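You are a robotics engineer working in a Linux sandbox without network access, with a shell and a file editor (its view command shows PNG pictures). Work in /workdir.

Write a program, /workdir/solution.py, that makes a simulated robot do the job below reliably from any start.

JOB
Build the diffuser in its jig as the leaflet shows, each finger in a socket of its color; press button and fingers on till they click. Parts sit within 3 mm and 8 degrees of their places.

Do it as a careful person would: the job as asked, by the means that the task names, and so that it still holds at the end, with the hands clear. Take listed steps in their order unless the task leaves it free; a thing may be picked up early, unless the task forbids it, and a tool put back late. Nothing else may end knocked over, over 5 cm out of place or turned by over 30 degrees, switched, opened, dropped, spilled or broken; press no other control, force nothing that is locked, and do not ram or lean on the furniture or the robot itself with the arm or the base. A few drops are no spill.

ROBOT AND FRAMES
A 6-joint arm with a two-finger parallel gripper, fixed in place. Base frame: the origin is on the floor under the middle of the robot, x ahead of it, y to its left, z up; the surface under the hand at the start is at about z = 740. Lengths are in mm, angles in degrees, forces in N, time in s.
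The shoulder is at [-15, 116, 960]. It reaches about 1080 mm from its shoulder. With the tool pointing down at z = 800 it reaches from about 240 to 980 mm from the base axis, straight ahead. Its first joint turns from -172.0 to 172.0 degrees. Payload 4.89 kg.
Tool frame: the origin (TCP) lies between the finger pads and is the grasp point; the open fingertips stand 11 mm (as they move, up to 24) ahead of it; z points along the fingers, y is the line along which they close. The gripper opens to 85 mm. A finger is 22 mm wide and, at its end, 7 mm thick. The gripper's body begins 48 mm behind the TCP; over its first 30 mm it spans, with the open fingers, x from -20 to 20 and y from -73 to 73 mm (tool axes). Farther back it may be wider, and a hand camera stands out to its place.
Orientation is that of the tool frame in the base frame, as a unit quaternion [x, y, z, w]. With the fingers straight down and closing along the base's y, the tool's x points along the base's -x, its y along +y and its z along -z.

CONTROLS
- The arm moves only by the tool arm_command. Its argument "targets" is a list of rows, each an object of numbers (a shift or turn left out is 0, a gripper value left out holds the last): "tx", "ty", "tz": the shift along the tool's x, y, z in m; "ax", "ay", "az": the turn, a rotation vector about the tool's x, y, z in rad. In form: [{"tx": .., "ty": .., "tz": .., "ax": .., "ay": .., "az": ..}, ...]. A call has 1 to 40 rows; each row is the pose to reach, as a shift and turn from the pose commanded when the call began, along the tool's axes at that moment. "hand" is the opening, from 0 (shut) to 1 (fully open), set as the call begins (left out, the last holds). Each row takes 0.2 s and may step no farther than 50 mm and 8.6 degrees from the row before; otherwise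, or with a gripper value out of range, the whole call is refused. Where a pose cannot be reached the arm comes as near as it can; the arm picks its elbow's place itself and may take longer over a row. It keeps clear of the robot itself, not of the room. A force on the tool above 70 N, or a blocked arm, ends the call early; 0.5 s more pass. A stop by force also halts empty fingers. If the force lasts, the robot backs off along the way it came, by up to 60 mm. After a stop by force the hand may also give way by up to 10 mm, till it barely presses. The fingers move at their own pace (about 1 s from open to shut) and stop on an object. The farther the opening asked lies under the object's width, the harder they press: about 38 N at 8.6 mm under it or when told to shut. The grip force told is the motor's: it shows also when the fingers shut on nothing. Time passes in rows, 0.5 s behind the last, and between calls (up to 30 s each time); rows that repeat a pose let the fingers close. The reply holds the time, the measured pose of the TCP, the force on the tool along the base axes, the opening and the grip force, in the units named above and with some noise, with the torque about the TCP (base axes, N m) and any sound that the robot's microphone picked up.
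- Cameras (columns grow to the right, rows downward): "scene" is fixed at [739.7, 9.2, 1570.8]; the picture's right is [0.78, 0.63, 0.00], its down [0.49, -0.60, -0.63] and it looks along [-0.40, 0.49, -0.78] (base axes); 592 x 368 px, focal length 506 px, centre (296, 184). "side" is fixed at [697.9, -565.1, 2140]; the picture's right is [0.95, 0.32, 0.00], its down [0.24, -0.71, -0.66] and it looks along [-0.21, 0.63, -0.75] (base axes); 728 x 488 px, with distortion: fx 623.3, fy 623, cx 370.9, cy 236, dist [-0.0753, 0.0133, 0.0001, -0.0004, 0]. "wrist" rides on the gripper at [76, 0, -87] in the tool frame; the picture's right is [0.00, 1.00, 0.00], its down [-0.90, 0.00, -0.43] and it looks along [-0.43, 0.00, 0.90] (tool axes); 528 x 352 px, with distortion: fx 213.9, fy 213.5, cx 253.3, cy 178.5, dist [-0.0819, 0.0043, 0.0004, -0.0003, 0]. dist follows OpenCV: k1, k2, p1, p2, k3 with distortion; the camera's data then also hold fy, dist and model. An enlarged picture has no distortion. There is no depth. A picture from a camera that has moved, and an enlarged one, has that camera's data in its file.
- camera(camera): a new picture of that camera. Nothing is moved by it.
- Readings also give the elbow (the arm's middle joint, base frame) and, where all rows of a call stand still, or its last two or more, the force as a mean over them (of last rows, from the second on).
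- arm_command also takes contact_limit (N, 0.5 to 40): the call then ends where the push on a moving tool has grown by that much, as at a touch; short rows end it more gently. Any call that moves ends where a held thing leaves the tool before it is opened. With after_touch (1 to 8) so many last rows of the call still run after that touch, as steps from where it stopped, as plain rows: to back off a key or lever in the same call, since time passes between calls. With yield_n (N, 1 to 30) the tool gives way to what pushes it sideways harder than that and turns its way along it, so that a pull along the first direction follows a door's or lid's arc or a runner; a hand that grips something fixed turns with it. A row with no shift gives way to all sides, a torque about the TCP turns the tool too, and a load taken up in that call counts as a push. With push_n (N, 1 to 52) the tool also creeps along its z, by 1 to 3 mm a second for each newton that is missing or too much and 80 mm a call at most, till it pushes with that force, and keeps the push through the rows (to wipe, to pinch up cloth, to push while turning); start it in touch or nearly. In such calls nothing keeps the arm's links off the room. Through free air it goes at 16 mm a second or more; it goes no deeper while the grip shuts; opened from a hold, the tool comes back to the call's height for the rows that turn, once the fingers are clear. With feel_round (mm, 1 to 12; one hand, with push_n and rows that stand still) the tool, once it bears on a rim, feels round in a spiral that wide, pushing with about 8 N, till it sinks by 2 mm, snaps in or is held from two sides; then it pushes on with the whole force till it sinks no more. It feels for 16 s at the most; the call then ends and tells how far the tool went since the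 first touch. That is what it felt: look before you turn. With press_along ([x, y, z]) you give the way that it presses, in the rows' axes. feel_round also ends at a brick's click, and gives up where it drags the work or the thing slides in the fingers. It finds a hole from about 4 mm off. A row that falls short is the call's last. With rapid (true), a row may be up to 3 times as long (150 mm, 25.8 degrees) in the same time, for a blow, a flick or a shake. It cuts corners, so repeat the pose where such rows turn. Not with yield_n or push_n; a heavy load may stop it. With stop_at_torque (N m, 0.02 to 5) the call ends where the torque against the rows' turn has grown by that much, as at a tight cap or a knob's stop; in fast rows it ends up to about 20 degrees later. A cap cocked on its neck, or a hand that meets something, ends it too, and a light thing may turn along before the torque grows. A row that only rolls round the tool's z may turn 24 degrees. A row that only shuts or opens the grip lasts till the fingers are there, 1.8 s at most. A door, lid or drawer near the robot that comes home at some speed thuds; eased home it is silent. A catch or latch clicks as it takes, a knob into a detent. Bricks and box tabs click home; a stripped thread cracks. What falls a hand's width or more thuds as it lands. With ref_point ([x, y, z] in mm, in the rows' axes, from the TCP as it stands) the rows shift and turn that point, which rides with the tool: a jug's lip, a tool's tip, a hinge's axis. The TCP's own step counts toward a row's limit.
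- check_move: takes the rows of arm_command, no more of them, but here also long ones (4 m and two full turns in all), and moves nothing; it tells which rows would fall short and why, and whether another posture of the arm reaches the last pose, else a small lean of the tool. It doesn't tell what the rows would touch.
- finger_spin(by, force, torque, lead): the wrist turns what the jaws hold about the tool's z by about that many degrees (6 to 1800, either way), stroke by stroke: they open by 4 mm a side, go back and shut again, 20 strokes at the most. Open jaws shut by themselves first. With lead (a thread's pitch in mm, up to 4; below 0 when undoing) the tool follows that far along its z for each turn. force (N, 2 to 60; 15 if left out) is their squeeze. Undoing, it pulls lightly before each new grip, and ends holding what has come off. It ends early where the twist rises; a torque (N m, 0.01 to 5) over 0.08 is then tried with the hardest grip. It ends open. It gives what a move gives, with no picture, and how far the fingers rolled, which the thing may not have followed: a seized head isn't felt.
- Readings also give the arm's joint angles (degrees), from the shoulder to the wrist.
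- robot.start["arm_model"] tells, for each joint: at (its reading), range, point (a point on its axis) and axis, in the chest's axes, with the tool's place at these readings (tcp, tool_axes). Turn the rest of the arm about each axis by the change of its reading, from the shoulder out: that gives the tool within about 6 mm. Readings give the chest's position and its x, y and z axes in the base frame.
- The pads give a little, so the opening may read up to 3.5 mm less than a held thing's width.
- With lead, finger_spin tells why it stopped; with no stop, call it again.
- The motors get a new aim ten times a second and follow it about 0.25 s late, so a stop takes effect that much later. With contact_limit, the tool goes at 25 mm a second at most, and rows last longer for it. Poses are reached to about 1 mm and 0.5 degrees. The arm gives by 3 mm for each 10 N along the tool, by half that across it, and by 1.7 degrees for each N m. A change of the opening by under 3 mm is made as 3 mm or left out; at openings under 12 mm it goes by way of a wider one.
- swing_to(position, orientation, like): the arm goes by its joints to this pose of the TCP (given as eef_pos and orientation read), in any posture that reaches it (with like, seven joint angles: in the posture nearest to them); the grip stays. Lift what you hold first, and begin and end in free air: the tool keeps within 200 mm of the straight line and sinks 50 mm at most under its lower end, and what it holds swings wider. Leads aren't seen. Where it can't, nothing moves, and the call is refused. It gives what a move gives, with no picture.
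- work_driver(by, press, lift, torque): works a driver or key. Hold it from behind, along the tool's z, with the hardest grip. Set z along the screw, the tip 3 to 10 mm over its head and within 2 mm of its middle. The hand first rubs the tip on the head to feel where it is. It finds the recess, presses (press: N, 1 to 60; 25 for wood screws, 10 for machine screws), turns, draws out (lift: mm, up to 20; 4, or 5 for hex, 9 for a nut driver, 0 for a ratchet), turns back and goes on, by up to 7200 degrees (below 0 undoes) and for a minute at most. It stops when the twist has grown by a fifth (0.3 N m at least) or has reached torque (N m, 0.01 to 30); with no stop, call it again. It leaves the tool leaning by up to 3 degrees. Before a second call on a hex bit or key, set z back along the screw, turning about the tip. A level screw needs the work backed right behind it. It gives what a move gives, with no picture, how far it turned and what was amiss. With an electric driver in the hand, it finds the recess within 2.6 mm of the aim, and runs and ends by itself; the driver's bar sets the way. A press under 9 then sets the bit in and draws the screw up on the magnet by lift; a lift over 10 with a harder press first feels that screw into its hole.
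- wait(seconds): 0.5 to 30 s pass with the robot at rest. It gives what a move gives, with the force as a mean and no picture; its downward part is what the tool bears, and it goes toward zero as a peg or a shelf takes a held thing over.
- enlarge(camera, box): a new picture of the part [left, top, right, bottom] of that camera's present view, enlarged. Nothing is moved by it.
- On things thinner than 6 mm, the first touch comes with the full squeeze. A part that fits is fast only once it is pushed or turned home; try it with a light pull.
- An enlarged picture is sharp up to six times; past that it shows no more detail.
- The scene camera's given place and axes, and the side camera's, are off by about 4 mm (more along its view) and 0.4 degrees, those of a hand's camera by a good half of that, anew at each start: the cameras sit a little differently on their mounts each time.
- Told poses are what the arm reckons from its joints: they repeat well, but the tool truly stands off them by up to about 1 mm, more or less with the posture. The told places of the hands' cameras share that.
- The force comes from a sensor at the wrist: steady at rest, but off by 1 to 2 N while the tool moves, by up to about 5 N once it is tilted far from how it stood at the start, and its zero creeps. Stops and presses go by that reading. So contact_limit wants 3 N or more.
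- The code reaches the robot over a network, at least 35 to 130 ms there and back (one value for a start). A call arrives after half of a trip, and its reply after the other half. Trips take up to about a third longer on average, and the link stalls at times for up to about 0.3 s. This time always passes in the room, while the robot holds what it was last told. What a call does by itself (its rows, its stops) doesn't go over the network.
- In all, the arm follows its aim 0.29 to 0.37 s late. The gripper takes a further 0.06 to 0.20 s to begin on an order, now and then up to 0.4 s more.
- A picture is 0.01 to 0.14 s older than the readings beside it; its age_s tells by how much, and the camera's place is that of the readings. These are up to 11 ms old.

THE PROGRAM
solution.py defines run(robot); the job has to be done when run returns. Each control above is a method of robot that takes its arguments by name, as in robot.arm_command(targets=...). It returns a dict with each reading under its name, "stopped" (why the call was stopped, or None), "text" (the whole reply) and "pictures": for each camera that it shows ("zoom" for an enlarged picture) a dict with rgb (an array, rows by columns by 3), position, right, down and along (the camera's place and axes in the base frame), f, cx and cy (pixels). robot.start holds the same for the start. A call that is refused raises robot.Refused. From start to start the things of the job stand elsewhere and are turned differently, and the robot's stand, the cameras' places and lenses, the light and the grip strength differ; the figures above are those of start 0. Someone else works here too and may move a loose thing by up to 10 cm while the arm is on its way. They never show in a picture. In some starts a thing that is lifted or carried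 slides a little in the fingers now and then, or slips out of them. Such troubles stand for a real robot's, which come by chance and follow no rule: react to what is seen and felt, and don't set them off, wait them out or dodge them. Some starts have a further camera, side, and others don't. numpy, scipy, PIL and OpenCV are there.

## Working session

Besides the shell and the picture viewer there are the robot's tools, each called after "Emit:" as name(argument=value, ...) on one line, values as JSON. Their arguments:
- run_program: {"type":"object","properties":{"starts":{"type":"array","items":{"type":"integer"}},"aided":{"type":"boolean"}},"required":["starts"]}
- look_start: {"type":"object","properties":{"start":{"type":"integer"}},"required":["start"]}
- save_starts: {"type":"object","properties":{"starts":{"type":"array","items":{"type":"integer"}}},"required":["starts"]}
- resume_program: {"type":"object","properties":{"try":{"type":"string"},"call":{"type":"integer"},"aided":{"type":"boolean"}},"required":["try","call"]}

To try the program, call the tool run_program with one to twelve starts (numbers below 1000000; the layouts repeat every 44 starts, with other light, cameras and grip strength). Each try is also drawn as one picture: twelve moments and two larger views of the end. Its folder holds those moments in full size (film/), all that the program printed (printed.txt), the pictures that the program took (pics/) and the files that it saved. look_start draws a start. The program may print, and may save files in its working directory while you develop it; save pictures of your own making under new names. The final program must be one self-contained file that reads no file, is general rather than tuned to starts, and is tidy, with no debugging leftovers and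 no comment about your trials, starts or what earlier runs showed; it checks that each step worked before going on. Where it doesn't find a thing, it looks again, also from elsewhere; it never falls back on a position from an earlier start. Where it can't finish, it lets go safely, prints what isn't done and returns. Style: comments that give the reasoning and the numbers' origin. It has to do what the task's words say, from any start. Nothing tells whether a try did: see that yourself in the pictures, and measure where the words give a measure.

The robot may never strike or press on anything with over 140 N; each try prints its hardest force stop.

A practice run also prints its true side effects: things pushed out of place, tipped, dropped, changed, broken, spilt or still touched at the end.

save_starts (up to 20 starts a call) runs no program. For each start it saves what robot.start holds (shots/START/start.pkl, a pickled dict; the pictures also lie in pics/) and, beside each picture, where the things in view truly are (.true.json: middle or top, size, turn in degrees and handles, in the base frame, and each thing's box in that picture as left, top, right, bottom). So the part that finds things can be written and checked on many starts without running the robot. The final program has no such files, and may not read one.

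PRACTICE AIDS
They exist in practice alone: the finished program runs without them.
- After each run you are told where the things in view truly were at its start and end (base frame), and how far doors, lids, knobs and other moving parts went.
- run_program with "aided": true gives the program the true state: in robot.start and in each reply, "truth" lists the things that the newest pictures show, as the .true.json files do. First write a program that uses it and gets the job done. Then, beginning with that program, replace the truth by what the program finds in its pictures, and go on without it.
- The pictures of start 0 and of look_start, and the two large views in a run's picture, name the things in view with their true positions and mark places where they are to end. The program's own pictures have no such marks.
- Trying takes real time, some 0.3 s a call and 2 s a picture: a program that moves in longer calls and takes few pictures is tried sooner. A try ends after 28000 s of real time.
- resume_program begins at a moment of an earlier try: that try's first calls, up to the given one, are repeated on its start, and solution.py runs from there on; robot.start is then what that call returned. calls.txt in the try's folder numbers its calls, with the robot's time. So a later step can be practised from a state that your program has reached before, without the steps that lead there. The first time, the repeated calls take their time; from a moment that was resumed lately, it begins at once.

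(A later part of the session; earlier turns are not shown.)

```bash
cd /workdir/dev; cat src/40_bench.py src/60_eyes.py
```

```text
# --------------------------------------------------------------- the bench

# The station's frame lies under the jig: x to the right, y away from the robot.
JIG_FROM_RACK = np.array([-150.0, 50.0, 0.0])
LEGS, LEG_TOP = np.array([59 * heading(angle) for angle in (0, 90, 180, 270)]), 74.0
# What the hand keeps off, as corners of boxes: the rack, the neighbours' work (hair rollers
# and their taller heater on the left, a folding brush on the right), and the jig's legs.
BRUSH = np.array([(315, -70, -99), (425, 5, 24)])
KEEP_OFF = [((109, -116, -99), (191, 16, RACK_TOP)), ((-900, -165, -99), (-243, 200, 68)),
            ((-900, -165, -99), (-415, 200, 140)), BRUSH,
            *((leg - (7, 7, 99), leg + (7, 7, LEG_TOP)) for leg in LEGS)]
# The leaflets stand behind the mat and lean back by 35 degrees. Until the foot of the
# diffuser's has been seen, and for the neighbours', the mat's edge plus 25 mm stands for it.
LEAFLET_FOOT, LEAFLET_LEAN, LEAFLET_TOP, LEAFLET_HALF = 149.0, np.radians(35), 275.0, 185.0
# Where parts are sought: from the bench's edge to the leaflets, but not on the rollers' mat.
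PARTS_RIGHT, PARTS_FRONT, ROLLER_MAT_CORNER = 420.0, -430.0, (-240.0, -170.0)
TALLEST = 140.0


def sits_at(part, home, slack=1.0):
    """The task's measure, 3 mm and 8 degrees. The plate repeats every 120 degrees; all else is round.

    A picture from above tells height only by size, to about 3 mm, so that is allowed for.
    """
    turned = wrap(bearing(part.R[:, 0]) - bearing(home.R[:, 0]), 120) * (part.kind == "plate")
    return (norm((part.p - home.p) * [1, 1, 0.5]) < 3 * slack
            and max(angle_between(part.axis, home.axis), abs(turned)) < 8 * slack)


class Bench:
    """What stands where, and how much room that leaves."""

    def __init__(self, rack):
        self.rack = rack
        self.table = float(rack.p[2])
        self.station = Thing("station", rack.place(JIG_FROM_RACK), rack.R)
        self.bowl = Thing("bowl", self.station.p, rack.R)
        self.loose, self.built = [], []
        self.mirages = []                   # things that looked like parts only from afar
        self.foot = (0.0, LEAFLET_FOOT)     # the leaflet's foot, as slope and offset of a line

    @property
    def holes(self):
        return self.rack.place(RACK_HOLES)

    def fitted(self, kind):
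        return [part for part in self.built if part.kind == kind]

    def known(self, kind):
        return [part for part in self.loose if part.kind == kind]

    def missing(self, kind):
        """How many parts of a kind are still to be fitted."""
        return (3 if kind in FINGERS else 1) - len(self.fitted(kind))

    def next_kind(self):
        return next((kind for kind in ORDER if self.missing(kind)), None)

    def home(self, kind):
        """The place of a part on the post. The leaflet's top view has a pink socket toward the reader."""
        return Thing(kind, self.bowl.p + SEAT[kind] * UP, self.station.R @ turn(-90 * UP))

    def socket(self, index):
        """The place of a finger that is home."""
        plate = self.fitted("plate")[0]
        return Thing(socket_colour(index), plate.place(socket_offset(index) + PLATE_FACE * UP), plate.R)

    def open_sockets(self, colour):
        sockets = [self.socket(index) for index in range(6) if socket_colour(index) == colour]
        return [socket for socket in sockets if all(norm(finger.p - socket.p) > 15 for finger in self.fitted(colour))]

    def socket_under(self, finger):
        """The open socket that a loose finger stands in, clicked or not; or None."""
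        return next((socket for socket in self.open_sockets(finger.kind) if sits_at(finger, socket, 2)), None)

    def on_jig(self, point):
        return norm((point - self.bowl.p)[:2]) < RIM_RADIUS and point[2] > self.table + 35

    def floor_at(self, point):
        """The height of what a thing there rests on: face plate, rack or bench."""
        on_rack = (abs(self.rack.own(point)[:2]) < RACK_HALF).all()
        return self.table + (FACE_HOME if self.on_jig(point) else RACK_TOP * on_rack)

    def rests_plainly(self, finger):
        """Is it all on the bench, or all on the rack? Only then one picture tells its pose."""
        floors = {self.floor_at(finger.place(height * UP)) for height in (-PEG, FINGER_TOP[finger.kind])}
        return len(floors) == 1 and not self.on_jig(finger.middle)

    def leaflet_foot(self, x):
        foot = np.polyval(self.foot, x)
        return np.where(abs(x) < LEAFLET_HALF, foot, np.clip(foot, LEAFLET_FOOT - 20, LEAFLET_FOOT))

    def room(self, points, ignore=None):
        """The least distance from points to anything but the bench top."""
        own = self.station.own(points)
        slope = (self.leaflet_foot(own[:, 0]) - own[:, 1]) * np.cos(LEAFLET_LEAN) + own[:, 2] * np.sin(LEAFLET_LEAN)
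        gaps = [np.maximum(slope, own[:, 2] - LEAFLET_TOP).min()]
        near = own[:, 2] < max(TALLEST + 30, own[:, 2].min() + 30)
        own, points = own[near], points[near]
        gaps += [box_distance(np.maximum(low - own, own - high)).min() for low, high in KEEP_OFF]
        gaps += [distance_to(thing, points).min() for thing in [self.bowl] + self.built + self.loose
                 if thing is not ignore]
        return min(gaps)

    def find_leaflet(self, view):
        """Its foot is the straight line behind the jig where bench or mat give way to cream card."""
        x, y = np.meshgrid(np.arange(-150.0, 151, 3), np.arange(105.0, 250))
        feet = []
        for slope in np.arange(-0.3, 0.31, 0.01):
            rgb = view.sample(view.project(self.station.place(np.stack([x, y + slope * x, 0 * x], -1))))
            # About 0.017 on the card and 0.004 on the bench. The cold mat and warm parts are cut off.
            warmth = ndimage.correlate1d((rgb[..., 0] - rgb[..., 2]) / (rgb.sum(-1) + 0.1), np.full(5, 0.2), axis=0)
            warmth = np.clip(warmth, 0, 0.025)
            steps = np.nan_to_num(warmth[6:] - warmth[:-6]).mean(1)
            feet.append((steps.max(), slope, y[steps.argmax() + 3, 0]))
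        step, slope, offset = max(feet)
        if step > 0.004:
            self.foot = (slope, offset - 3)     # the line is good to about 3 mm

    def behind_jig(self, eye, points):
        """Which points the jig, or what is built on it, hides from an eye. It is taken in slices."""
        slices = [(self.bowl.p, height, radius) for height, radius in
                  ((10, 42), (28, 42), (48, 44), (62, 55), (78, 63), (RIM_TOP, 63))]
        slices += [(leg, height, 9) for leg in self.station.place(LEGS) for height in (12, 30, 48, 66)]
        slices += [(self.bowl.p, height, 49) for height in (105, 123)] * (len(self.built) > 3)
        start = points @ [1, 1j, 0]
        drift = (eye @ [1, 1j, 0] - start) / (eye[2] - points[..., 2])
        return np.any([(abs(start + drift * rise - centre @ [1, 1j, 0]) < radius) & (rise > 0)
                       for centre, height, radius in slices for rise in [self.table + height - points[..., 2]]], axis=0)

    def hidden_share(self, eye, points):
        return 0.0 if self.on_jig(points.mean(0)) else self.behind_jig(eye, points).mean()

    def in_sight(self, view, points):
        """Which points of the search area a picture shows; the fingertips cut in under its middle."""
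        local, own = (points - view.p) @ view.R, self.station.own(points)[..., :2]
        on_brush = ((own > BRUSH[0, :2] - 10) & (own < BRUSH[1, :2] + 10)).all(-1)      # it is teal, too
        # The leaflets show pink and teal pictures from about 20 mm above their foot on.
        x, y = np.moveaxis(own, -1, 0)
        in_area = (((x > ROLLER_MAT_CORNER[0]) | (y < ROLLER_MAT_CORNER[1])) & (x < PARTS_RIGHT)
                   & (y > PARTS_FRONT) & (y < self.leaflet_foot(x) + 14))
        return (view.shows(points) & (local[..., 1] < TIP_LINE * local[..., 2]) & in_area & ~on_brush
                & ~self.behind_jig(view.p, points))

    def spot(self, view, centre, half):
        """Rough poses of the loose parts in a picture, and of the fingers' colours that are left over."""
        def top_view(height, explained):
            rest = view.without(map(solid_points, explained))
            rgb, points = rest.from_above(level(centre, self.table + height), half, 1.0)
            rgb[~self.in_sight(view, points)] = np.nan
            return rgb, points

        found = spot_standing_fingers(view, self.holes[self.in_sight(view, self.holes)])
        if self.missing("plate"):
            found += spot_propped_plates(view, self.table) or spot_plates(*top_view(FINGER_RADIUS, []), self.table)
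        low = top_view(FINGER_RADIUS, found)
        others = [part for colour in FINGERS for part in spot_fingers(*low, colour, self.table)]
        if self.missing("button"):
            others += spot_buttons(*low, self.table)
        if self.missing("baffle"):      # the rack's holes look like its bore
            others += [part for part in spot_baffles(*top_view(25, found), self.table)
                       if norm((self.holes - part.p)[:, :2]).min() > 12]
        # A loose plate that is only partly in the picture would pass for strays.
        strays = [] if self.missing("plate") else spot_strays(*top_view(FINGER_RADIUS, found + others), self.table, 70)
        for part in others + strays:
            part.p[2] += self.floor_at(part.middle) - self.table
        return found + others, strays

    def update(self, view, centre, half):
        """Replaces what was known of the part of the bench that the picture shows."""
        found, strays = self.spot(view, centre, half)

        def outdated(part):
            points = solid_points(part)
            return (self.in_sight(view, points).all() and (abs(points - centre)[:, :2] < half).all()
                    or any(new.kind == part.kind and distance_to(new, part.middle) < 3 for new in found))

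        self.loose = [part for part in self.loose if not outdated(part)]
        self.add(found)
        self.add_strays(strays)

    def add(self, parts):
        for part in parts:
            if all(part.kind != ghost.kind or norm(part.middle - ghost.middle) > 8 for ghost in self.mirages):
                self.loose.append(part)

    def add_strays(self, strays):
        """Colour close to a known finger is a piece of that finger."""
        for stray in strays:
            if all(distance_to(part, stray.p) > 12 for part in self.known(stray.kind)):
                self.add([stray])

    def colours_on_jig(self, ring_colours=FINGERS):
        """The points of each fitted finger, and of the socket rings."""
        rings = [self.socket(index) for index in range(6 * len(self.fitted("plate")))]
        return ([solid_points(part) for part in self.built if part.kind in FINGERS]
                + [ring.place(lathe([(0, SOCKET_RING)])) for ring in rings if ring.kind in ring_colours])

    def update_jig(self, view):
        """Measures bowl and plate anew, as they are loose in the jig, and notes what lies on the plate."""
        bare = view.without(self.colours_on_jig(()), 0)
        bowl = track([bare], self.bowl, STANDING)
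        if bowl.match < 0.4:
            raise Setback("the bowl is not seen upright in its jig")
        self.bowl = Thing("bowl", level(bowl.p, self.table), self.bowl.R)
        self.loose = [part for part in self.loose if not self.on_jig(part.middle)]
        for before in self.fitted("plate"):
            seen = track([bare], before, (3, 3, 0.5, 0.1, 0.1, 6))
            if seen.match < 0.4:
                raise Setback("the face plate is not seen in the bowl")
            plate = Thing("plate", level(seen.p, before.p[2]), turn(bearing(seen.R[:, 0]) * UP))
            self.built[1:] = [plate] + [part.seen_from(before).carried_by(plate) for part in self.built[2:]]
            self.spot_on_plate(view, plate.place(PLATE_FACE * UP))

    def spot_on_plate(self, view, face):
        def top_view(explained):
            rgb, points = view.without(explained).from_above(face + FINGER_RADIUS * UP, RIM_RADIUS, 1.0)
            rgb[norm((points - face)[..., :2]) > RIM_RADIUS - 2] = np.nan
            return rgb, points

        if self.missing("button"):
            return self.add([part for part in spot_buttons(*top_view([]), face[2]) if norm(part.p - face) > 16])
        # A lying finger fills nine tenths of its stencil; a ring with a finger standing in it, two thirds.
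        with_rings = top_view(self.colours_on_jig(()))
        lying = [part for colour in FINGERS for part in spot_fingers(*with_rings, colour, face[2], 0.76)]
        self.add(lying)
        standing = [socket for colour in FINGERS for socket in self.open_sockets(colour) if socket_filled(view, socket)]
        rest = top_view(self.colours_on_jig() + [solid_points(part) for part in lying])
        self.add_strays(standing + spot_strays(*rest, face[2], 40))

    def inside_bowl(self, view):
        """A copy of the picture with only what shows between the bowl's ledge and its post, which are pale."""
        view = view.without([self.bowl.place(lathe([(SEAT["baffle"], 7), (POST_TOP, 3)]))], 0)
        for circle in ((RIM_TOP, RIM_INSIDE - 4), (SEAT["plate"], 50)):
            view.rgb[~view.silhouette(self.bowl.place(lathe([circle])))] = np.nan
        return view

    def spot_in_bowl(self, view, kind):
        """A part that slipped out of the hand may have come down over the post; the baffle also beside it."""
        guesses = [self.home(kind)]
        if kind == "plate":
            guesses = spot_plates(*view.from_above(guesses[0].place(PLATE_FACE * UP), 75, 1.0), guesses[0].p[2])
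        found = [part for part in (track([view], guess, ON_POST[kind]) for guess in guesses) if part.match > 0.6]
        if found or kind != "baffle":
            return found
        rgb, points = self.inside_bowl(view).from_above(guesses[0].p, 75, 1.0)
        pale = ndimage.binary_opening(could_be(rgb, kind), disc(5))
        return [part_along(kind, patch.mean(0), heading(0)) for patch in blobs(pale, points, 150, 2500)]


# ---------------------------------------------------------- the hand's camera

CREAM = np.array([1.12, 1.08, 1.0])     # the rack's colour against the bench's white


class Eyes:
    """Takes pictures with the hand's camera, corrected for its mount and colour cast."""

    def __init__(self, robot, arm):
        self.robot, self.arm = robot, arm
        self.mount, self.white = np.zeros(6), np.full(3, 170.0)
        self.lens = View(robot.start["pictures"]["wrist"])      # kept in tool coordinates
        self.lens.p, self.lens.R = CAMERA_AT, arm.tool.R.T @ self.lens.R
        self.offsets = []

    def view(self, reply):
        """The told camera place can stand 2 mm off the told tool, the same way in any pose.

        Turning the hand would double that error, so it is taken out; the mean is free of noise.
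        """
        self.arm.reading = {**self.arm.reading, **reply}
        picture, = reply["pictures"].values()
        self.offsets.append(picture["position"] - self.arm.tool.place(CAMERA_AT))
        return View({**picture, "position": picture["position"] - np.mean(self.offsets, 0)}, self.mount, self.white)

    def whole(self):
        return self.view(self.robot.camera(camera="wrist"))

    def zoom(self, points, lowest_row=np.inf):
        """An enlargement round the points; past six times it would show no more."""
        pixels = self.lens.project(self.arm.tool.own(points))
        pixels = np.clip(pixels, 0, np.minimum(self.lens.size, (np.inf, lowest_row)))
        low, high = pixels.min(0), pixels.max(0)
        half = self.lens.size / 2 * np.clip(((high - low + 8) / self.lens.size).max(), 1 / 6, 1)
        middle = np.clip((low + high) / 2, half, self.lens.size - half)
        box = np.rint(np.r_[middle - half, middle + half]).astype(int).tolist()
        return self.view(self.robot.enlarge(camera="wrist", box=box))

    def patch(self, centre, radius):
        """A picture of the bench round a point."""
        return self.zoom(centre + lathe([(0, radius)]), self.lens.centre[1] + TIP_LINE * self.lens.focal[1])

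    def close_up(self, thing, rim=5.0):
        """A picture of a thing, with the hand's own fingers blanked out."""
        view = self.zoom(swollen(solid_points(thing), rim))
        gap, tip = self.arm.width / 2 - 0.8, tip_lead(self.arm.width) + 0.8
        for low, high in (((-12, gap, tip - 40), (12, gap + 17, tip)), ((-20, gap + 2, -60), (20, gap + 34, tip - 40))):
            for side in (1, -1):
                view.blank(self.arm.tool.place(box_points(low, high, 99) * [1, side, 1]))
        return view

    def balance(self, view, rack):
        board = view.from_above(rack.p + RACK_TOP * UP, 30, 2.0)[0]
        self.white = self.white * np.nanmedian(board, axis=(0, 1)) / CREAM

    @staticmethod
    def sight_holes(view, rack):
        """The numbers of the rack's open holes in a picture, and their pixels."""
        rgb, points = view.from_above(rack.p + RACK_TOP * UP, 80, 0.5)
        spots = [patch.mean(0) for patch in blobs(dark_spots(rgb, points, 20, 0.75), points, 55, 130)]
        holes, sighted = rack.place(RACK_HOLES), {}
        for spot in spots:
            number = int(norm(holes - spot).argmin())
            hole = track([view], Thing("hole", spot, np.eye(3)), STANDING, (1.5, 0.8, 0.6))
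            if norm(holes[number] - spot) < 15 and hole.match > 0.8:
                sighted[number] = view.project(hole.p)
        return sighted

    def calibrate(self, sightings, rack):
        """Solves for the mount and the rack's pose so that all pictures agree on the holes."""
        def errors(values):
            holes = rack.moved(np.r_[values[6:9], 0, 0, values[9]]).place(RACK_HOLES)
            misses = []
            for view, sighted in sightings:
                view.remount(values[:6])
                misses += [(view.project(holes[k]) - pixel) * view.depth(holes[k]) / view.focal
                           for k, pixel in sighted.items()]
            # Holes are found to 0.2 mm; the task gives the mount as off by about 2.5 mm and 0.25 degrees.
            return np.r_[np.ravel(misses) / 0.2, values / [2.5, 2.5, 4, 0.25, 0.25, 0.25, 30, 30, 10, 10]]

        fit = least_squares(errors, np.r_[self.mount, np.zeros(4)], loss="soft_l1", f_scale=2.0)
        self.mount = fit.x[:6]
        return rack.moved(np.r_[fit.x[6:9], 0, 0, fit.x[9]]), 0.2 * np.sqrt(np.mean(fit.fun[:-10] ** 2))
```

```bash
cd /workdir/dev; cat src/50_planner.py
```

```text
# ------------------------------------------------------------ planning poses

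WRIST_RADIUS = 68.0
# Room that is ample, that will just do, and that is kept while travelling fast.
AMPLE, SCANT, TRAVEL = 7.0, 2.5, 14.0
# A TCP this high over the bench takes any part over the built diffuser.
CRUISE = 180.0
HOVER = 14.0        # free height under pads or part before a careful descent
RELEASE = 7.0       # the pads give by up to 3.5 mm, so this much more frees a part
# The lean for taking a lying finger; the other 50 degrees are swung out at the rack.
# More would bring the camera down on the bench.
UPEND = -40.0
STEEPEST = 62.0     # the other way, the housing comes down to the bench from about here on
ROLL = 15.0         # how far a finger can be rolled under a pad of 22 mm and stay well under it


@dataclass(eq=False)
class Grip:
    """A tool pose at a part, the opening to come with, and the widths it may close to."""
    pose: Pose
    opening: float
    widths: list
    shifting: bool = False      # good only for laying the part elsewhere
    swing: float = 0.0          # how much more the hand leans when it lays the part there
    tight: bool = False         # with hardly any room
    hover: Pose = None          # where the hand comes from and goes back to
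    stroke: np.ndarray = None   # for no grip, but a touch from above: the way the hand then goes


def off_floor(pads):
    """The pads work 1 mm over a floor on purpose, so only what stands beside them counts."""
    return np.maximum(pads, [-np.inf, -np.inf, pads[:, 2].min() + AMPLE / 2])


class Planner:
    """Chooses poses and routes that are in reach and clear of everything known."""

    def __init__(self, linkage, bench):
        self.linkage, self.bench = linkage, bench
        self.tried = []         # grips that have failed since the last good one

    def pose(self, point, yaw, tilt=0.0):
        """With the yaw unwrapped into the last joint's range."""
        home = self.linkage.homeward(point)
        return Pose(np.array(point, float), home + wrap(yaw - home), tilt)

    # -- room

    def margin(self, pose, opening, load=None, ignore=None):
        """The room round hand, wrist and load (in tool coordinates); -inf if out of reach."""
        wrist = self.linkage.wrist(pose)
        if wrist is None:
            return -np.inf
        pads, rest = (pose.place(points) for points in hand_points(round(opening)))
        points = [rest, off_floor(pads)]
        if load is not None:
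            points.append(pose.place(solid_points(load)))
        return min(self.bench.room(np.concatenate(points), ignore), rest[:, 2].min() - self.bench.table + AMPLE / 2,
                   self.bench.room(wrist, ignore) - WRIST_RADIUS, wrist[:, 2].min() - self.bench.table - WRIST_RADIUS)

    def raised(self, pose, z):
        """pose lifted to z. Reach shrinks with height, so it is drawn in where it has to be."""
        inward = level(self.linkage.base - pose.p, 0)
        for pull in range(0, 61, 6):
            lifted = pose.at(level(pose.p, max(pose.p[2], z)) + pull * inward / norm(inward))
            if self.linkage.wrist(lifted) is not None:
                break
        return lifted

    def way_up(self, pose, hover):
        yield pose
        yield from pose.line_to(hover, 15)
        yield from hover.line_to(self.raised(hover, self.bench.table + CRUISE), 20)

    def way_margin(self, poses, opening, needed, load=None, ignore=None):
        """The least room at any of the poses; it ends early where that is under what is needed."""
        least = np.inf
        for pose in poses:
            least = min(least, self.margin(pose, opening, load, ignore))
            if least < needed:
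                break
        return least

    def working_margin(self, pose, opening, needed, ignore=None):
        """The room at a pose and on the way up from it."""
        return self.way_margin(self.way_up(pose, pose.shifted(45 * UP)), opening, needed, ignore=ignore)

    @staticmethod
    def choose(options, margin_of, least=SCANT, ample=AMPLE):
        """The first option with ample room, else the roomiest that will do, else None."""
        best = None
        for option in options:
            margin = margin_of(option, least)
            if margin >= ample:
                return option
            if margin >= least:
                best, least = option, margin + 0.5
        return best

    def route(self, start, goal, opening, load=None):
        """Corners of the lowest clear way: up, across and down, else by way of easier reach."""
        def inward(pose):
            """Nearer the robot, upright, and well off the last joint's stops."""
            spoke, home = level(pose.p - self.linkage.base, 0), self.linkage.homeward(pose.p)
            return Pose(pose.p - spoke * max(0.0, 1 - 700 / norm(spoke)), np.clip(pose.yaw, home - 140, home + 140))

        def can_lift(pose, lifted):     # every pose was chosen with room straight above it
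            return norm((lifted.p - pose.p)[:2]) < 1 or self.way_margin(pose.line_to(lifted, 15), opening, 0, load) > 0

        for detour in (False, True):
            for height in self.bench.table + np.arange(60, 331, 30):
                first, last = self.raised(start, height), self.raised(goal, height)
                corners = [first] + [inward(first), inward(last)] * detour + [last]
                across = [pose for a, b in zip([first] + corners, corners) for pose in a.line_to(b, 20, 6)]
                if (self.way_margin(across[::-1], opening, TRAVEL, load) >= TRAVEL
                        and can_lift(start, first) and can_lift(goal, last)):
                    return corners + [goal]
        return None

    # -- looking

    def gaze(self, target, distance, yaw, tilt=0.0, aim=0.15):
        """The pose that has target before the camera; aim 0.15 is the middle of its free view."""
        in_view = CAMERA_AT + distance * np.array([-aim, 0, 1]) / np.hypot(aim, 1)
        return self.pose(target - self.pose(target, yaw, tilt).R @ in_view, yaw, tilt)

    def lookout(self, target, distance, radius, opening, yaw, load=None, other_eye=None, facing=UP):
        """A pose to see a patch from as squarely as may be, past the jig, with little turning from yaw.

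        For depth, the line of sight is kept 25 degrees or more from that of the other eye.
        """
        patch = target + lathe([(0, radius)])[::6]
        options = []
        for turned, tilt, farther in itertools.product(range(-165, 166, 15), range(-40, 31, 10), (0, 40)):
            pose = self.gaze(target, distance + farther, yaw + turned, tilt)
            eye = pose.place(CAMERA_AT)
            if other_eye is None or angle_between(eye - target, other_eye - target) > 25:
                options.append((300 * self.bench.hidden_share(eye, patch) + max(angle_between(eye - target, facing), 9)
                                + 0.3 * abs(tilt) + 0.1 * abs(pose.yaw - yaw) + 0.2 * farther, pose))
        return next((pose for _, pose in sorted(options, key=lambda option: option[0])
                     if self.margin(pose, opening, load) >= TRAVEL and self.working_margin(pose, opening, 0) > 0), None)

    # -- gripping

    def hub_pose(self, part, yaw, tilt, depth=5.0):
        """The pads' middle line crosses the part's axis so many mm behind their tips."""
        (width, low), pose = HUB[part.kind], self.pose(part.p, yaw, tilt)
        slant = angle_between(-pose.R[:, 2], part.axis)
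        height = low + depth * abs(np.cos(np.radians(slant))) + PAD_HALF * np.sin(np.radians(slant))
        return pose.at(part.place(height * UP) - (tip_lead(width) - depth) * pose.R[:, 2])

    def upright_grips(self, part):
        width, home = HUB[part.kind][0], self.linkage.homeward(part.p)
        for tilt, turned in itertools.product((0, -7, 7, -14, 14, -24, 24), sorted(range(-165, 166, 15), key=abs)):
            yield Grip(self.hub_pose(part, home + turned, tilt), width + 11, [width])

    def righting_grips(self, part, spare, depth):
        """On a propped disc: by the hub, or the baffle across its flange.

        The hand then swings as far toward upright as it can near the bench. The baffle's
        weight is low, so from up to 70 degrees it falls on its underside by itself.
        """
        options, hub, flange = [], HUB[part.kind][0], extents(part.kind)[2]
        for turned, tilt in itertools.product(range(0, 360, 15), range(-60, 61, 6)):
            pose = self.pose(part.p, bearing(part.axis) + turned, tilt)
            held = part.seen_from(pose)
            slant, askew = upright_tilt(held), abs(held.axis[1])
            laid_at = np.clip(slant, UPEND, STEEPEST)
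            cost = abs(slant) + abs(slant - laid_at) / 2 + 100 * askew
            if askew < 0.15 and abs(slant) < (45 if part.kind == "plate" else 100):     # else the flange is in the way
                at_hub = self.hub_pose(part, pose.yaw, tilt, depth)
                options.append((cost, Grip(at_hub, hub + spare, [hub], True, laid_at - tilt)))
            if part.kind == "baffle" and askew < 0.35 and abs(slant - laid_at) < 70:
                at_flange = pose.shifted((depth + askew * flange / 2 - tip_lead(flange)) * pose.R[:, 2])
                options.append((100 + cost, Grip(at_flange, flange + spare, [flange], True, laid_at - tilt)))
        return [grip for _, grip in sorted(options, key=lambda option: option[0])]

    def overturning_grips(self, plate):
        """On a plate that stands on its hub: by the end of a socket, which sticks out by 4 mm.

        Swung by 120 degrees, the plate hangs from there aslant, and settles on its underside.
        """
        for index, tilt in itertools.product(range(6), (-30, UPEND, -20)):
            end = plate.place(socket_offset(index))
            pose = self.floor_pose(end - 2 * UP, end[2] - 6, bearing(end - plate.p), tilt, 2 * SOCKET_RING)
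            yield Grip(pose, 2 * SOCKET_RING + 8, [2 * SOCKET_RING], shifting=True, swing=120.0)

    def floor_pose(self, point, floor, yaw, tilt, width=14):
        """Closed to width, the pads' low corner is 1 mm over the floor, and point in the middle of what they cover."""
        sine, cosine = abs(np.sin(np.radians(tilt))), np.cos(np.radians(tilt))
        rise = point[2] - floor - 1
        inset = min(PAD_HALF, rise / max(2 * sine, 1e-6))
        on_pad = np.array([-np.sign(tilt) * (PAD_HALF - inset), 0, tip_lead(width) - (rise - inset * sine) / cosine])
        pose = self.pose(point, yaw, tilt)
        return pose.at(point - pose.R @ on_pad)

    def upending_grips(self, part):
        """Leaning over the top end, for a quarter turn. The pads' foremost corner ends 15 mm under their middle.

        That leaves 5 mm of a finger's peg free, and is about level with a button's underside.
        A button on its dome may be taken from any side, and comes to lie.
        """
        if part.kind in FINGERS:
            pose = self.floor_pose(part.place(13 * UP), floor_under(part), bearing(part.axis),
                                   UPEND - 0.4 * FINGER_DIP[part.kind])
            return [Grip(pose, opening, [14]) for opening in (25, 21)]
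        floor, width = solid_points(part)[:, 2].min(), 2 * BUTTON_RADIUS
        around = self.linkage.homeward(part.p) + np.array(sorted(range(-165, 166, 15), key=abs))
        return [Grip(self.floor_pose(level(part.middle, floor + BUTTON_RADIUS) + 5 * heading(yaw), floor, yaw, UPEND),
                     width + 11, [width], shifting=True, swing=90.0)
                for yaw in (around if abs(part.axis[2]) > 0.5 else [bearing(part.axis)])]

    def shifting_grips(self, part, askews, tilts, shifts):
        """On a finger or button in any pose. Taken askew it turns into line; at 90 degrees it is held by its ends."""
        points, (bottom, top, width) = solid_points(part), extents(part.kind)
        floors = [floor for floor in self.bench.table + np.array([0, RACK_TOP, FACE_HOME])
                  if 4 < part.middle[2] - floor < 25]
        ends, widths = part.place(np.outer((bottom, top), UP)), [width - 4, width, top - bottom]
        for askew, tilt, side, (shift, spare), floor in itertools.product(askews, tilts, (0, 180), shifts, floors):
            yaw = bearing(part.axis) + side + askew
            # The pads have to be over the part. A leaning one has only its corner that low.
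            extent = np.ptp(ends @ heading(yaw)) / 2
            if abs(shift) <= (max(extent, PAD_HALF - 5) if abs(tilt) < 20 else 0 if askew else extent):
                low = level(part.middle, max(ends[:, 2].min() - 1, floor + 3.5))     # both ends need cover
                pose = self.floor_pose(low + shift * heading(yaw), floor, yaw, tilt, widths[1 + (abs(askew) > 80)])
                yield Grip(pose, np.ptp(points @ heading(yaw + 90)) + spare, widths, shifting=True)

    def rolling_touches(self, finger, behind):
        """Shut fingertips on the thick end, so far behind its crest, to roll a finger into more room."""
        def room_after(way):
            return self.bench.room(solid_points(finger) + ROLL * way, finger)

        way = max((heading(bearing(finger.axis) + side) for side in (90, -90)), key=room_after)
        if room_after(way) > room_after(0) + ROLL / 4:
            crest = level(finger.place(6 * UP), self.bench.table + 2 * FINGER_RADIUS + tip_lead(0))
            for turned in (0, 180):     # the finger goes half as far as the hand
                yield Grip(self.pose(crest - behind * way, bearing(way) + turned), 0, [], shifting=True,
                           stroke=(ROLL + 2 * behind) * way)

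    def approaches(self, grips, part):
        """Each grip from straight above; beside the bowl, which overhangs, also from aslant."""
        top = solid_points(part)[:, 2].max()
        for grip in grips:
            pose = grip.pose
            if any(norm(pose.p - old.p) < 4 and norm(pose.R - old.R).max() < 0.15 for old in self.tried):
                continue
            rise = top + HOVER - (pose.p[2] - tip_drop(14, pose.tilt))
            yield replace(grip, hover=pose.shifted(rise * UP))
            if pose.tilt and norm((part.p - self.bench.bowl.p)[:2]) < 110:
                back = np.sign(pose.tilt) * np.tan(np.radians(max(abs(pose.tilt), 35))) * heading(pose.yaw)
                yield replace(grip, hover=pose.shifted(rise * (UP - back)))

    def grip_margin(self, part, grip, needed):
        """The hand's room, in and out. The part only has to come free; it may brush what it lay against."""
        margin = self.way_margin(self.way_up(grip.pose, grip.hover), grip.opening, needed, ignore=part)
        if margin < needed:
            return margin
        if grip.stroke is not None:
            return min(margin, self.working_margin(grip.pose.shifted(grip.stroke), 0, needed, part))
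        if self.bench.room(off_floor(grip.pose.place(jaw_points(grip.opening, min(grip.widths)))), part) < 0:
            return -np.inf      # something else would come between the pads
        load = solid_points(part.seen_from(grip.pose))
        at_rest, *lifted = (self.bench.room(pose.place(load), part) for pose in self.way_up(grip.pose, grip.hover))
        return margin if min(lifted) > min(at_rest, 0) - 2 else -np.inf

    def choose_grip(self, part):
        """The most useful grip that there is room for, or None. Each kind has its least room."""
        kinds = [(self.upright_grips(part), SCANT)] * bool(part.upright)
        if part.kind == "plate" and part.lean > 170:
            kinds = [(self.overturning_grips(part), SCANT)]
        elif part.propped:
            kinds = [(self.righting_grips(part, 10, 5), SCANT), (self.righting_grips(part, 5, 2), -1.0)]
        lying_flat = part.kind in FINGERS and lies_flat(part)
        toppled = part.kind == "button" and not part.upright
        if part.kind in FINGERS or toppled:
            if lying_flat or toppled:
                kinds.append((self.upending_grips(part), 5.0))
            tilts, shifts = (0, -6, 6, -13, 13, -22, 22, -32, 32), ((0, 10), (0, 7), (6, 7), (-6, 7))
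            kinds.append((self.shifting_grips(part, (0, 90, 18, -18, 35, -35), tilts, shifts), SCANT))
            if lying_flat and abs(floor_under(part) - self.bench.table) < 3:
                kinds += [(self.rolling_touches(part, behind), SCANT) for behind in (ROLL / 2, 0)]
            # In a tight corner: more lean and less to spare; then any angle; at last by one end only.
            usual, odd = (0, 90, 15, -15, 30, -30), (83, -83, 45, -45, 60, -60, 72, -72)
            for askews, shifts in ((usual, (0, 6, -6, 12, -12)), (odd, (0, 6, -6, 12, -12)), (usual, (17, -17))):
                kinds.append((self.shifting_grips(part, askews, tilts + (-42, 42, 52), [(s, 5) for s in shifts]), 0.5))
        for grips, least in kinds:
            if grip := self.choose(self.approaches(grips, part), partial(self.grip_margin, part), least):
                return replace(grip, tight=least < SCANT)
        return None

    def first_to_move(self, part):
        """The part itself, unless it is hemmed in and a loose neighbour is easier to get at."""
        def hardship(thing):
            grip = self.choose_grip(thing)
            return grip is None, bool(grip and grip.tight)

        near = [other for other in self.bench.loose if other is not part and distance_to(other, part.middle) < 50]
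        return min([part] + near, key=hardship) if near else part

    # -- placing

    def holding(self, held, point, yaw, tilt):
        """The pose that brings a held part's origin to point."""
        pose = self.pose(point, yaw, tilt)
        return pose.at(point - pose.R @ held.p)

    def free_spots(self, part):
        """Open places on the bench before the jig, the most central first."""
        spots = [self.bench.station.place(np.array([x, y, 0.0])) for x in range(-160, 161, 40)
                 for y in range(-130, -331, -40)]
        need = 40 + SOLIDS[part.kind][0][3]
        return sorted((spot for spot in spots if self.bench.room(spot[None] + 5 * UP) > need),
                      key=lambda spot: norm(spot - self.bench.station.place(np.array([0, -210.0, 0]))))


def upright_tilt(held):
    """The hand's tilt at which a held part stands upright."""
    return float(np.degrees(np.arctan2(held.axis[0], -held.axis[2])))


def between_pads(held, width):
    """A part as the closing pads leave it: centred, and a finger in line with them."""
    bottom, top, across = extents(held.kind)
    if abs(held.axis[1]) > 0.5 and abs(width - (top - bottom)) < abs(width - across):     # held by its ends
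        return held
    axis = held.axis * [1, 0, 1] / np.hypot(held.axis[0], held.axis[2])
    side = np.array([0.0, 1.0, 0.0])
    R = held.R if held.kind == "plate" else np.c_[np.cross(side, axis), side, axis]
    return Thing(held.kind, held.middle * [1, 0, 1] - MIDDLE[held.kind] * R[:, 2], R)
```

```bash
cd /workdir/dev; cat src/70_worker.py
```

```text
# ------------------------------------------------ moving, looking, handling

# How far a held part's pose may have changed, along and about its own axes. The pads fix y.
# It slides downward between them, which in a hand that swings may be along x as well.
HELD_UPRIGHT, HELD_LEANING = (0.5, 0.3, 4, 0.3, 3, 0.1), (2.5, 0.3, 3, 0.3, 4, 0.1)
HELD_PLATE = (1.5, 1.5, 3, 4, 4, 4)
TOUCH = 5.0         # N; the moving force reading is off by up to 2
# Places in the station's frame from which the bench is searched: all round the jig; then
# in between and farther out, under the bowl between the jig's legs, and on the bowl.
SURVEY = [(0, 115, 0), (150, 50, 0), (150, -190, 0), (-110, -190, 0), (-130, 50, 0)]
NOOKS = [(0, -300, 0), (0, -110, 0), (-170, -60, 0), (-80, 120, 0), (80, 120, 0), (280, -40, 0), (280, -280, 0),
         (140, -350, 0), (-190, -330, 0), (-380, -300, 0), (290, 100, 0),
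         (50, -50, 0), (50, 50, 0), (-50, 50, 0), (-50, -50, 0), (0, 0, FACE_HOME)]


class Worker:
    """The basic skills. Each raises Setback where it did not work."""

    def __init__(self, robot):
        self.robot = robot
        self.arm = Arm(robot)
        self.eyes = Eyes(robot, self.arm)
        self.bench = self.planner = None
        self.held = None        # the part in the hand, in tool coordinates
        self.grip = None        # how it was taken
        self.lost_at = None     # where to look first for a part that went astray

    # -- moving

    def travel(self, goal):
        if goal is None:
            raise Setback("no pose with enough room")
        corners = self.planner.route(self.arm.pose, goal, self.arm.opening, self.held)
        if corners is None:
            raise Setback("no clear way there")
        poses, last = [], self.arm.pose
        for corner in corners:
            if norm(corner.p - last.p) + abs(corner.yaw - last.yaw) + abs(corner.tilt - last.tilt) > 0.5:
                # The arm lags by 0.3 s, so it waits at each corner rather than cut it.
                poses += last.line_to(corner, 35 if self.held else 45) + [corner] * 2
                last = corner
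        arrived = self.arm.send(poses + [goal])
        self.check_grip()
        if not arrived:
            raise Setback("the arm did not get where it was sent")

    def check_grip(self):
        if self.held and self.arm.width < self.arm.opening - 4:
            lost, self.held = self.held.carried_by(self.arm.tool), None
            self.lost_at = level(lost.p, self.bench.floor_at(lost.p))
            self.arm.set_hand(self.arm.opening)     # until it opens, the robot stops every move
            self.arm.slide(self.arm.pose.p + HOVER * UP)
            raise Setback(f"the {NAMES[lost.kind]} slipped out of the hand")

    # -- looking

    def find_station(self):
        """Finds the rack in the first pictures, or else by a look round from above."""
        views = [View(self.robot.start["pictures"][name], white=self.eyes.white)
                 for name in ("wrist", "scene", "side") if name in self.robot.start["pictures"]]
        for view in itertools.chain(views, self.look_round()):
            rack = spot_rack(view, NOMINAL_TABLE, self.arm.linkage.base)
            if rack and self.calibrate(rack):
                return
        raise GiveUp("the station was not found")

    def look_round(self):
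        base = self.arm.linkage.base
        first = bearing(self.arm.p - base)
        self.arm.slide(level(self.arm.p, NOMINAL_TABLE + 340), 45)
        for turned in (0, 25, 50, 25, 0, -25, -50):
            point = level(base + 560 * heading(first + turned), NOMINAL_TABLE + 340)
            goal = Pose(point, self.arm.linkage.homeward(point))
            self.arm.send(self.arm.pose.line_to(goal) + [goal] * 2)
            yield self.eyes.whole()

    def calibrate(self, rack):
        """Looks at the rack from three sides, near and far, and aslant for the depth."""
        self.bench = Bench(rack)
        self.planner = Planner(self.arm.linkage, self.bench)
        home, sightings = self.arm.linkage.homeward(rack.p), []
        for turned, tilt, distance in ((0, 0, 300), (90, 0, 300), (90, 0, 185), (90, -25, 220),
                                       (0, -30, 220), (0, 0, 190), (-90, 0, 185), (-90, 0, 300)):
            pose = self.planner.gaze(rack.p + RACK_TOP * UP, distance, home + turned, tilt)
            if not self.planner.route(self.arm.pose, pose, self.arm.opening):
                continue
            self.travel(pose)
            view = self.eyes.patch(rack.p + RACK_TOP * UP, 80 if sightings else 125)
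            if not sightings:
                rack = spot_rack(view, rack.p[2], self.arm.linkage.base)
                if rack is None:
                    return False
                self.eyes.balance(view, rack)
            sightings.append((view, self.eyes.sight_holes(view, rack)))
        if sum(len(sighted) >= 3 for _, sighted in sightings) < 5:
            return False
        rack, miss = self.eyes.calibrate(sightings, rack)
        self.bench = self.planner.bench = Bench(rack)
        return miss < 0.6

    def look_at(self, target, distance, radius, yaw=None, **wishes):
        yaw = self.arm.pose.yaw if yaw is None else yaw
        self.travel(self.planner.lookout(target, distance, radius, self.arm.opening, yaw, self.held, **wishes))

    def find_leaflet(self):
        behind = self.bench.station.place(np.array([0.0, LEAFLET_FOOT, 0.0]))
        self.look_at(behind, 340, 20, self.arm.linkage.homeward(behind))
        self.bench.find_leaflet(self.eyes.patch(self.bench.station.place(np.array([0.0, 185.0, 0.0])), 165))

    def look_into_bowl(self, yaw=None):
        """Brings what is known of the jig up to date. Gives the picture."""
        bench, kind = self.bench, self.bench.next_kind()
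        self.look_at(bench.bowl.p + RIM_TOP * UP, 190, 50, yaw)
        view = self.eyes.close_up(Thing("plate", bench.bowl.p + RIM_TOP * UP, np.eye(3)))
        bench.update_jig(view)
        if kind in ON_POST and not bench.known(kind):
            bench.add(bench.spot_in_bowl(view, kind))
        return view

    def scan(self, centre, radius):
        """Brings the list of loose parts up to date round a point."""
        self.bench.update(self.eyes.patch(centre, radius), centre, 1.3 * radius)

    def survey(self, place):
        """A wide look round a place. One that cannot be got at is left to the looks beside it."""
        with contextlib.suppress(Setback):
            if self.bench.on_jig(place):
                self.look_into_bowl()
            else:
                self.look_at(place, 340, 20, self.arm.linkage.homeward(place))
                self.scan(place, 210)

    def search(self, kind):
        """Looks from place to place till all parts of a kind are accounted for."""
        bench, near, self.lost_at = self.bench, self.lost_at, None
        places = list(bench.station.place(np.array(SURVEY + NOOKS)))
        if near is not None:
            places = sorted([near] + places, key=lambda place: norm((place - near)[:2]))
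        for place in places:
            self.survey(place)
            if len(bench.known(kind)) >= bench.missing(kind):
                return
        if not bench.known(kind):
            raise Setback(f"no {NAMES[kind]} was found")

    def locate(self, kind, effort=lambda part: 0):
        """A fresh, exact pose of a loose part; someone may have moved it since it was last seen."""
        bench = self.bench
        for _ in range(6):
            if self.lost_at is not None or not bench.known(kind):
                self.search(kind)
            rough = min(bench.known(kind), key=effort)
            target = rough.middle
            if kind == "plate" and rough.propped:
                self.look_at(target, 250, 10, facing=rough.axis * (1 if rough.lean < 135 else -1))
                self.scan(target, 130)
            elif bench.on_jig(target):
                self.look_into_bowl()
            else:
                self.look_at(level(target, bench.table), 250, 50 if kind == "plate" else 24)
                self.scan(level(target, bench.table), 130)
            part = min(bench.known(kind), key=lambda part: norm(part.middle - target), default=None)
            exact = part and norm((part.middle - target)[:2]) < 25 and self.measure(part)
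            if exact:
                return exact
        raise Setback(f"no {NAMES[kind]} was recognised from close by")

    def measure(self, part):
        """The exact pose of a loose part that is before the camera, or None if it is no such part."""
        bench, view = self.bench, self.eyes.close_up(part, 12)
        exact, enough = best_rest_pose(view, part), 0.6
        if part.kind in FINGERS and (exact.match < 0.85 or not bench.rests_plainly(exact)):
            exact = self.study(part, view, exact)
            enough = 0.3 if bench.socket_under(exact) else 0.5      # its own socket's ring takes half its outline
        elif part.kind == "baffle" and part.propped:
            exact = self.study(part, view, exact)
        elif part.kind == "plate" and exact.p[2] > bench.table + 9:
            # Its underside has the same rings, but no hub.
            if track([view], replace(exact, kind="hub"), ON_POST["button"]).match < 0.4:
                exact = replace(exact.moved(np.array([0, 0, PLATE_FACE, 180, 0, 0])), match=exact.match)
        bench.loose.remove(part)
        if exact.match < enough:
            bench.mirages.append(part)
            return None
        bench.loose.append(exact)
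        return exact

    def study(self, rough, view, plain):
        """A pose from two sides, for a part that may lean on something; plain is the one view's answer."""
        bench = self.bench
        self.look_at(rough.middle, 200, 15, other_eye=view.p)
        others = [solid_points(part) for part in bench.known(rough.kind) if part is not rough]
        views = [picture.without(others + bench.colours_on_jig([rough.kind]), 1.5) if rough.kind in FINGERS
                 else bench.inside_bowl(picture) for picture in (view, self.eyes.close_up(rough, 20))]
        plain = track(views, plain, resting_freedom(plain))
        free = [track(views, guess, FREE) for guess in [plain] + poses_from_silhouettes(views, rough)]
        # A freer fit always matches a little better.
        return max([plain] + free, key=lambda fit: fit.match + 0.1 * (fit is plain))

    def has_moved(self, part):
        """A last look before a grip. Where the jig hides or props the part, the touch has to tell."""
        if part.propped or self.bench.hidden_share(self.arm.tool.place(CAMERA_AT), solid_points(part)) > 0.4:
            return False
        there = track([self.eyes.close_up(part)], part, resting_freedom(part), (2.0, 1.0, 0.8))
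        # Seen aslant, a finger with one end on a sheet of card seems up to 4 mm off.
        return there.match < 0.35 or norm(there.middle - part.middle) > 4.5

    def see_in_hand(self):
        """Measures how the part sits in the fingers now."""
        tool = self.arm.tool
        expected = self.held.carried_by(tool)
        view = self.eyes.close_up(expected)
        swung = abs(self.arm.pose.tilt - self.grip.pose.tilt) > 20
        freedom = HELD_PLATE if expected.kind == "plate" else HELD_LEANING if swung else HELD_UPRIGHT
        near, far = (track([view], expected, freedom, spans) for spans in ((1.5, 0.8, 0.6), (6, 3, 1.5, 0.8, 0.6)))
        seen = far if far.match > near.match + 0.1 else near
        if seen.match < 0.3:        # one that has slid up behind the pads keeps the fingers as far apart as before
            raise Setback(f"the {NAMES[expected.kind]} is not seen between the pads")
        # A small change is as likely the picture's error as a real one.
        if seen.match > 0.5 and (norm(seen.p - expected.p) > 1.0 or angle_between(seen.axis, expected.axis) > 3):
            self.held = seen.seen_from(tool)

    # -- handling

    def take(self, part):
        """True if the part is now in the hand and fit to go on; False if more room had to be made first."""
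        first = self.planner.first_to_move(part)
        target = part if first is part else self.locate(first.kind, lambda other: norm(other.middle - first.middle))
        grip = self.planner.choose_grip(target)
        if grip is None:
            self.planner.tried.clear()
            raise Setback(f"there is no room to take the {NAMES[target.kind]}")
        self.planner.tried.append(grip.pose)
        self.arm.set_hand(grip.opening)
        self.travel(grip.hover)
        if grip.stroke is not None:
            self.roll(grip)
        else:
            self.pick(target, grip)
            if grip.shifting or target is not part:
                self.set_aside()
        return self.held is not None

    def roll(self, touch):
        """Bears on a lying finger and draws the hand across it. 1.5 mm past the touch is about 5 N more."""
        arm = self.arm
        if arm.feel(touch.pose.p - 4 * UP, TOUCH, 2) and arm.p[2] < touch.pose.p[2] + 3:
            arm.slide(arm.pose.p - 1.5 * UP)
            arm.slide(arm.pose.p + touch.stroke, 3)
        arm.slide(level(arm.pose.p, touch.hover.p[2]), 4)

    def pick(self, part, grip):
        arm = self.arm
        if self.has_moved(part):
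            raise Setback(f"the {NAMES[part.kind]} is no longer where it was")
        # The pads may come down on a sheet of card beside the part; they still reach under its middle then.
        if arm.feel(grip.pose.p, TOUCH) and arm.p[2] > grip.pose.p[2] + 3.5:
            arm.slide(grip.hover.p)
            raise Setback(f"the hand touched something on its way to the {NAMES[part.kind]}")
        arm.centre_on(grip.pose.p)
        arm.set_hand(0)
        if not any(-4 < arm.width - width < 2.5 for width in grip.widths):      # on nothing, or wedged askew
            arm.set_hand(grip.opening)
            arm.slide(grip.hover.p)
            raise Setback(f"the fingers did not close on the {NAMES[part.kind]}")
        self.bench.loose.remove(part)
        self.planner.tried.clear()
        self.held, self.grip = between_pads(part.seen_from(arm.tool), arm.width), grip
        arm.slide(grip.hover.p, 8)
        self.check_grip()

    def let_go(self, distance, way=UP):
        """Opens just enough to come free, and draws straight back."""
        self.held = None
        self.arm.set_hand(self.arm.opening + RELEASE)
        self.arm.slide(self.arm.pose.p + distance * way)

    def set_aside(self):
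        """Puts the held part down in the open; one that will not stand, so that it can be upended."""
        planner, table, tilt = self.planner, self.bench.table, self.grip.pose.tilt + self.grip.swing
        hanging = self.held.carried_by(Pose(np.zeros(3), 0.0, tilt))
        height = max(-solid_points(hanging)[:, 2].min(), tip_drop(14, tilt))
        lies = not hanging.upright and hanging.kind not in DISCS

        def laid(pose):
            part = self.held.carried_by(pose)
            if lies and part.kind in FINGERS:
                return lying_finger(part.kind, part.p, bearing(part.axis), table)
            if part.kind in DISCS:
                return Thing(part.kind, level(part.p, table), np.eye(3))
            return replace(part, p=part.p + (table - solid_points(part)[:, 2].min()) * UP)

        def margin(pose, needed):
            room = planner.working_margin(pose, self.arm.opening + RELEASE, needed)
            if not lies or room < needed:
                return room
            again = planner.upending_grips(laid(pose))[0]       # it may roll a little, so this is given 6 mm to spare
            return min(room, planner.working_margin(again.pose, again.opening, needed + 6) - 6)

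        poses = (planner.pose(level(spot, table + height), self.arm.pose.yaw + turned, tilt)
                 for spot in planner.free_spots(self.held) for turned in sorted(range(-180, 180, 20), key=abs))
        # With its top toward the robot it is easiest to upend.
        pose = planner.choose((pose for pose in poses if not lies
                               or abs(wrap(bearing(laid(pose).axis) - self.arm.linkage.homeward(pose.p))) < 50), margin)
        if pose is None:
            raise GiveUp("there is no free place on the bench")
        self.travel(pose.shifted(22 * UP))
        self.arm.feel(pose.p - 6 * UP, TOUCH - 1, 3)
        self.check_grip()
        self.bench.loose.append(laid(pose))
        if hanging.kind in DISCS:       # it may lean on the fingers, which go out from under it
            self.let_go(80, -pose.R[:, 2])
        else:
            self.let_go(45)
```

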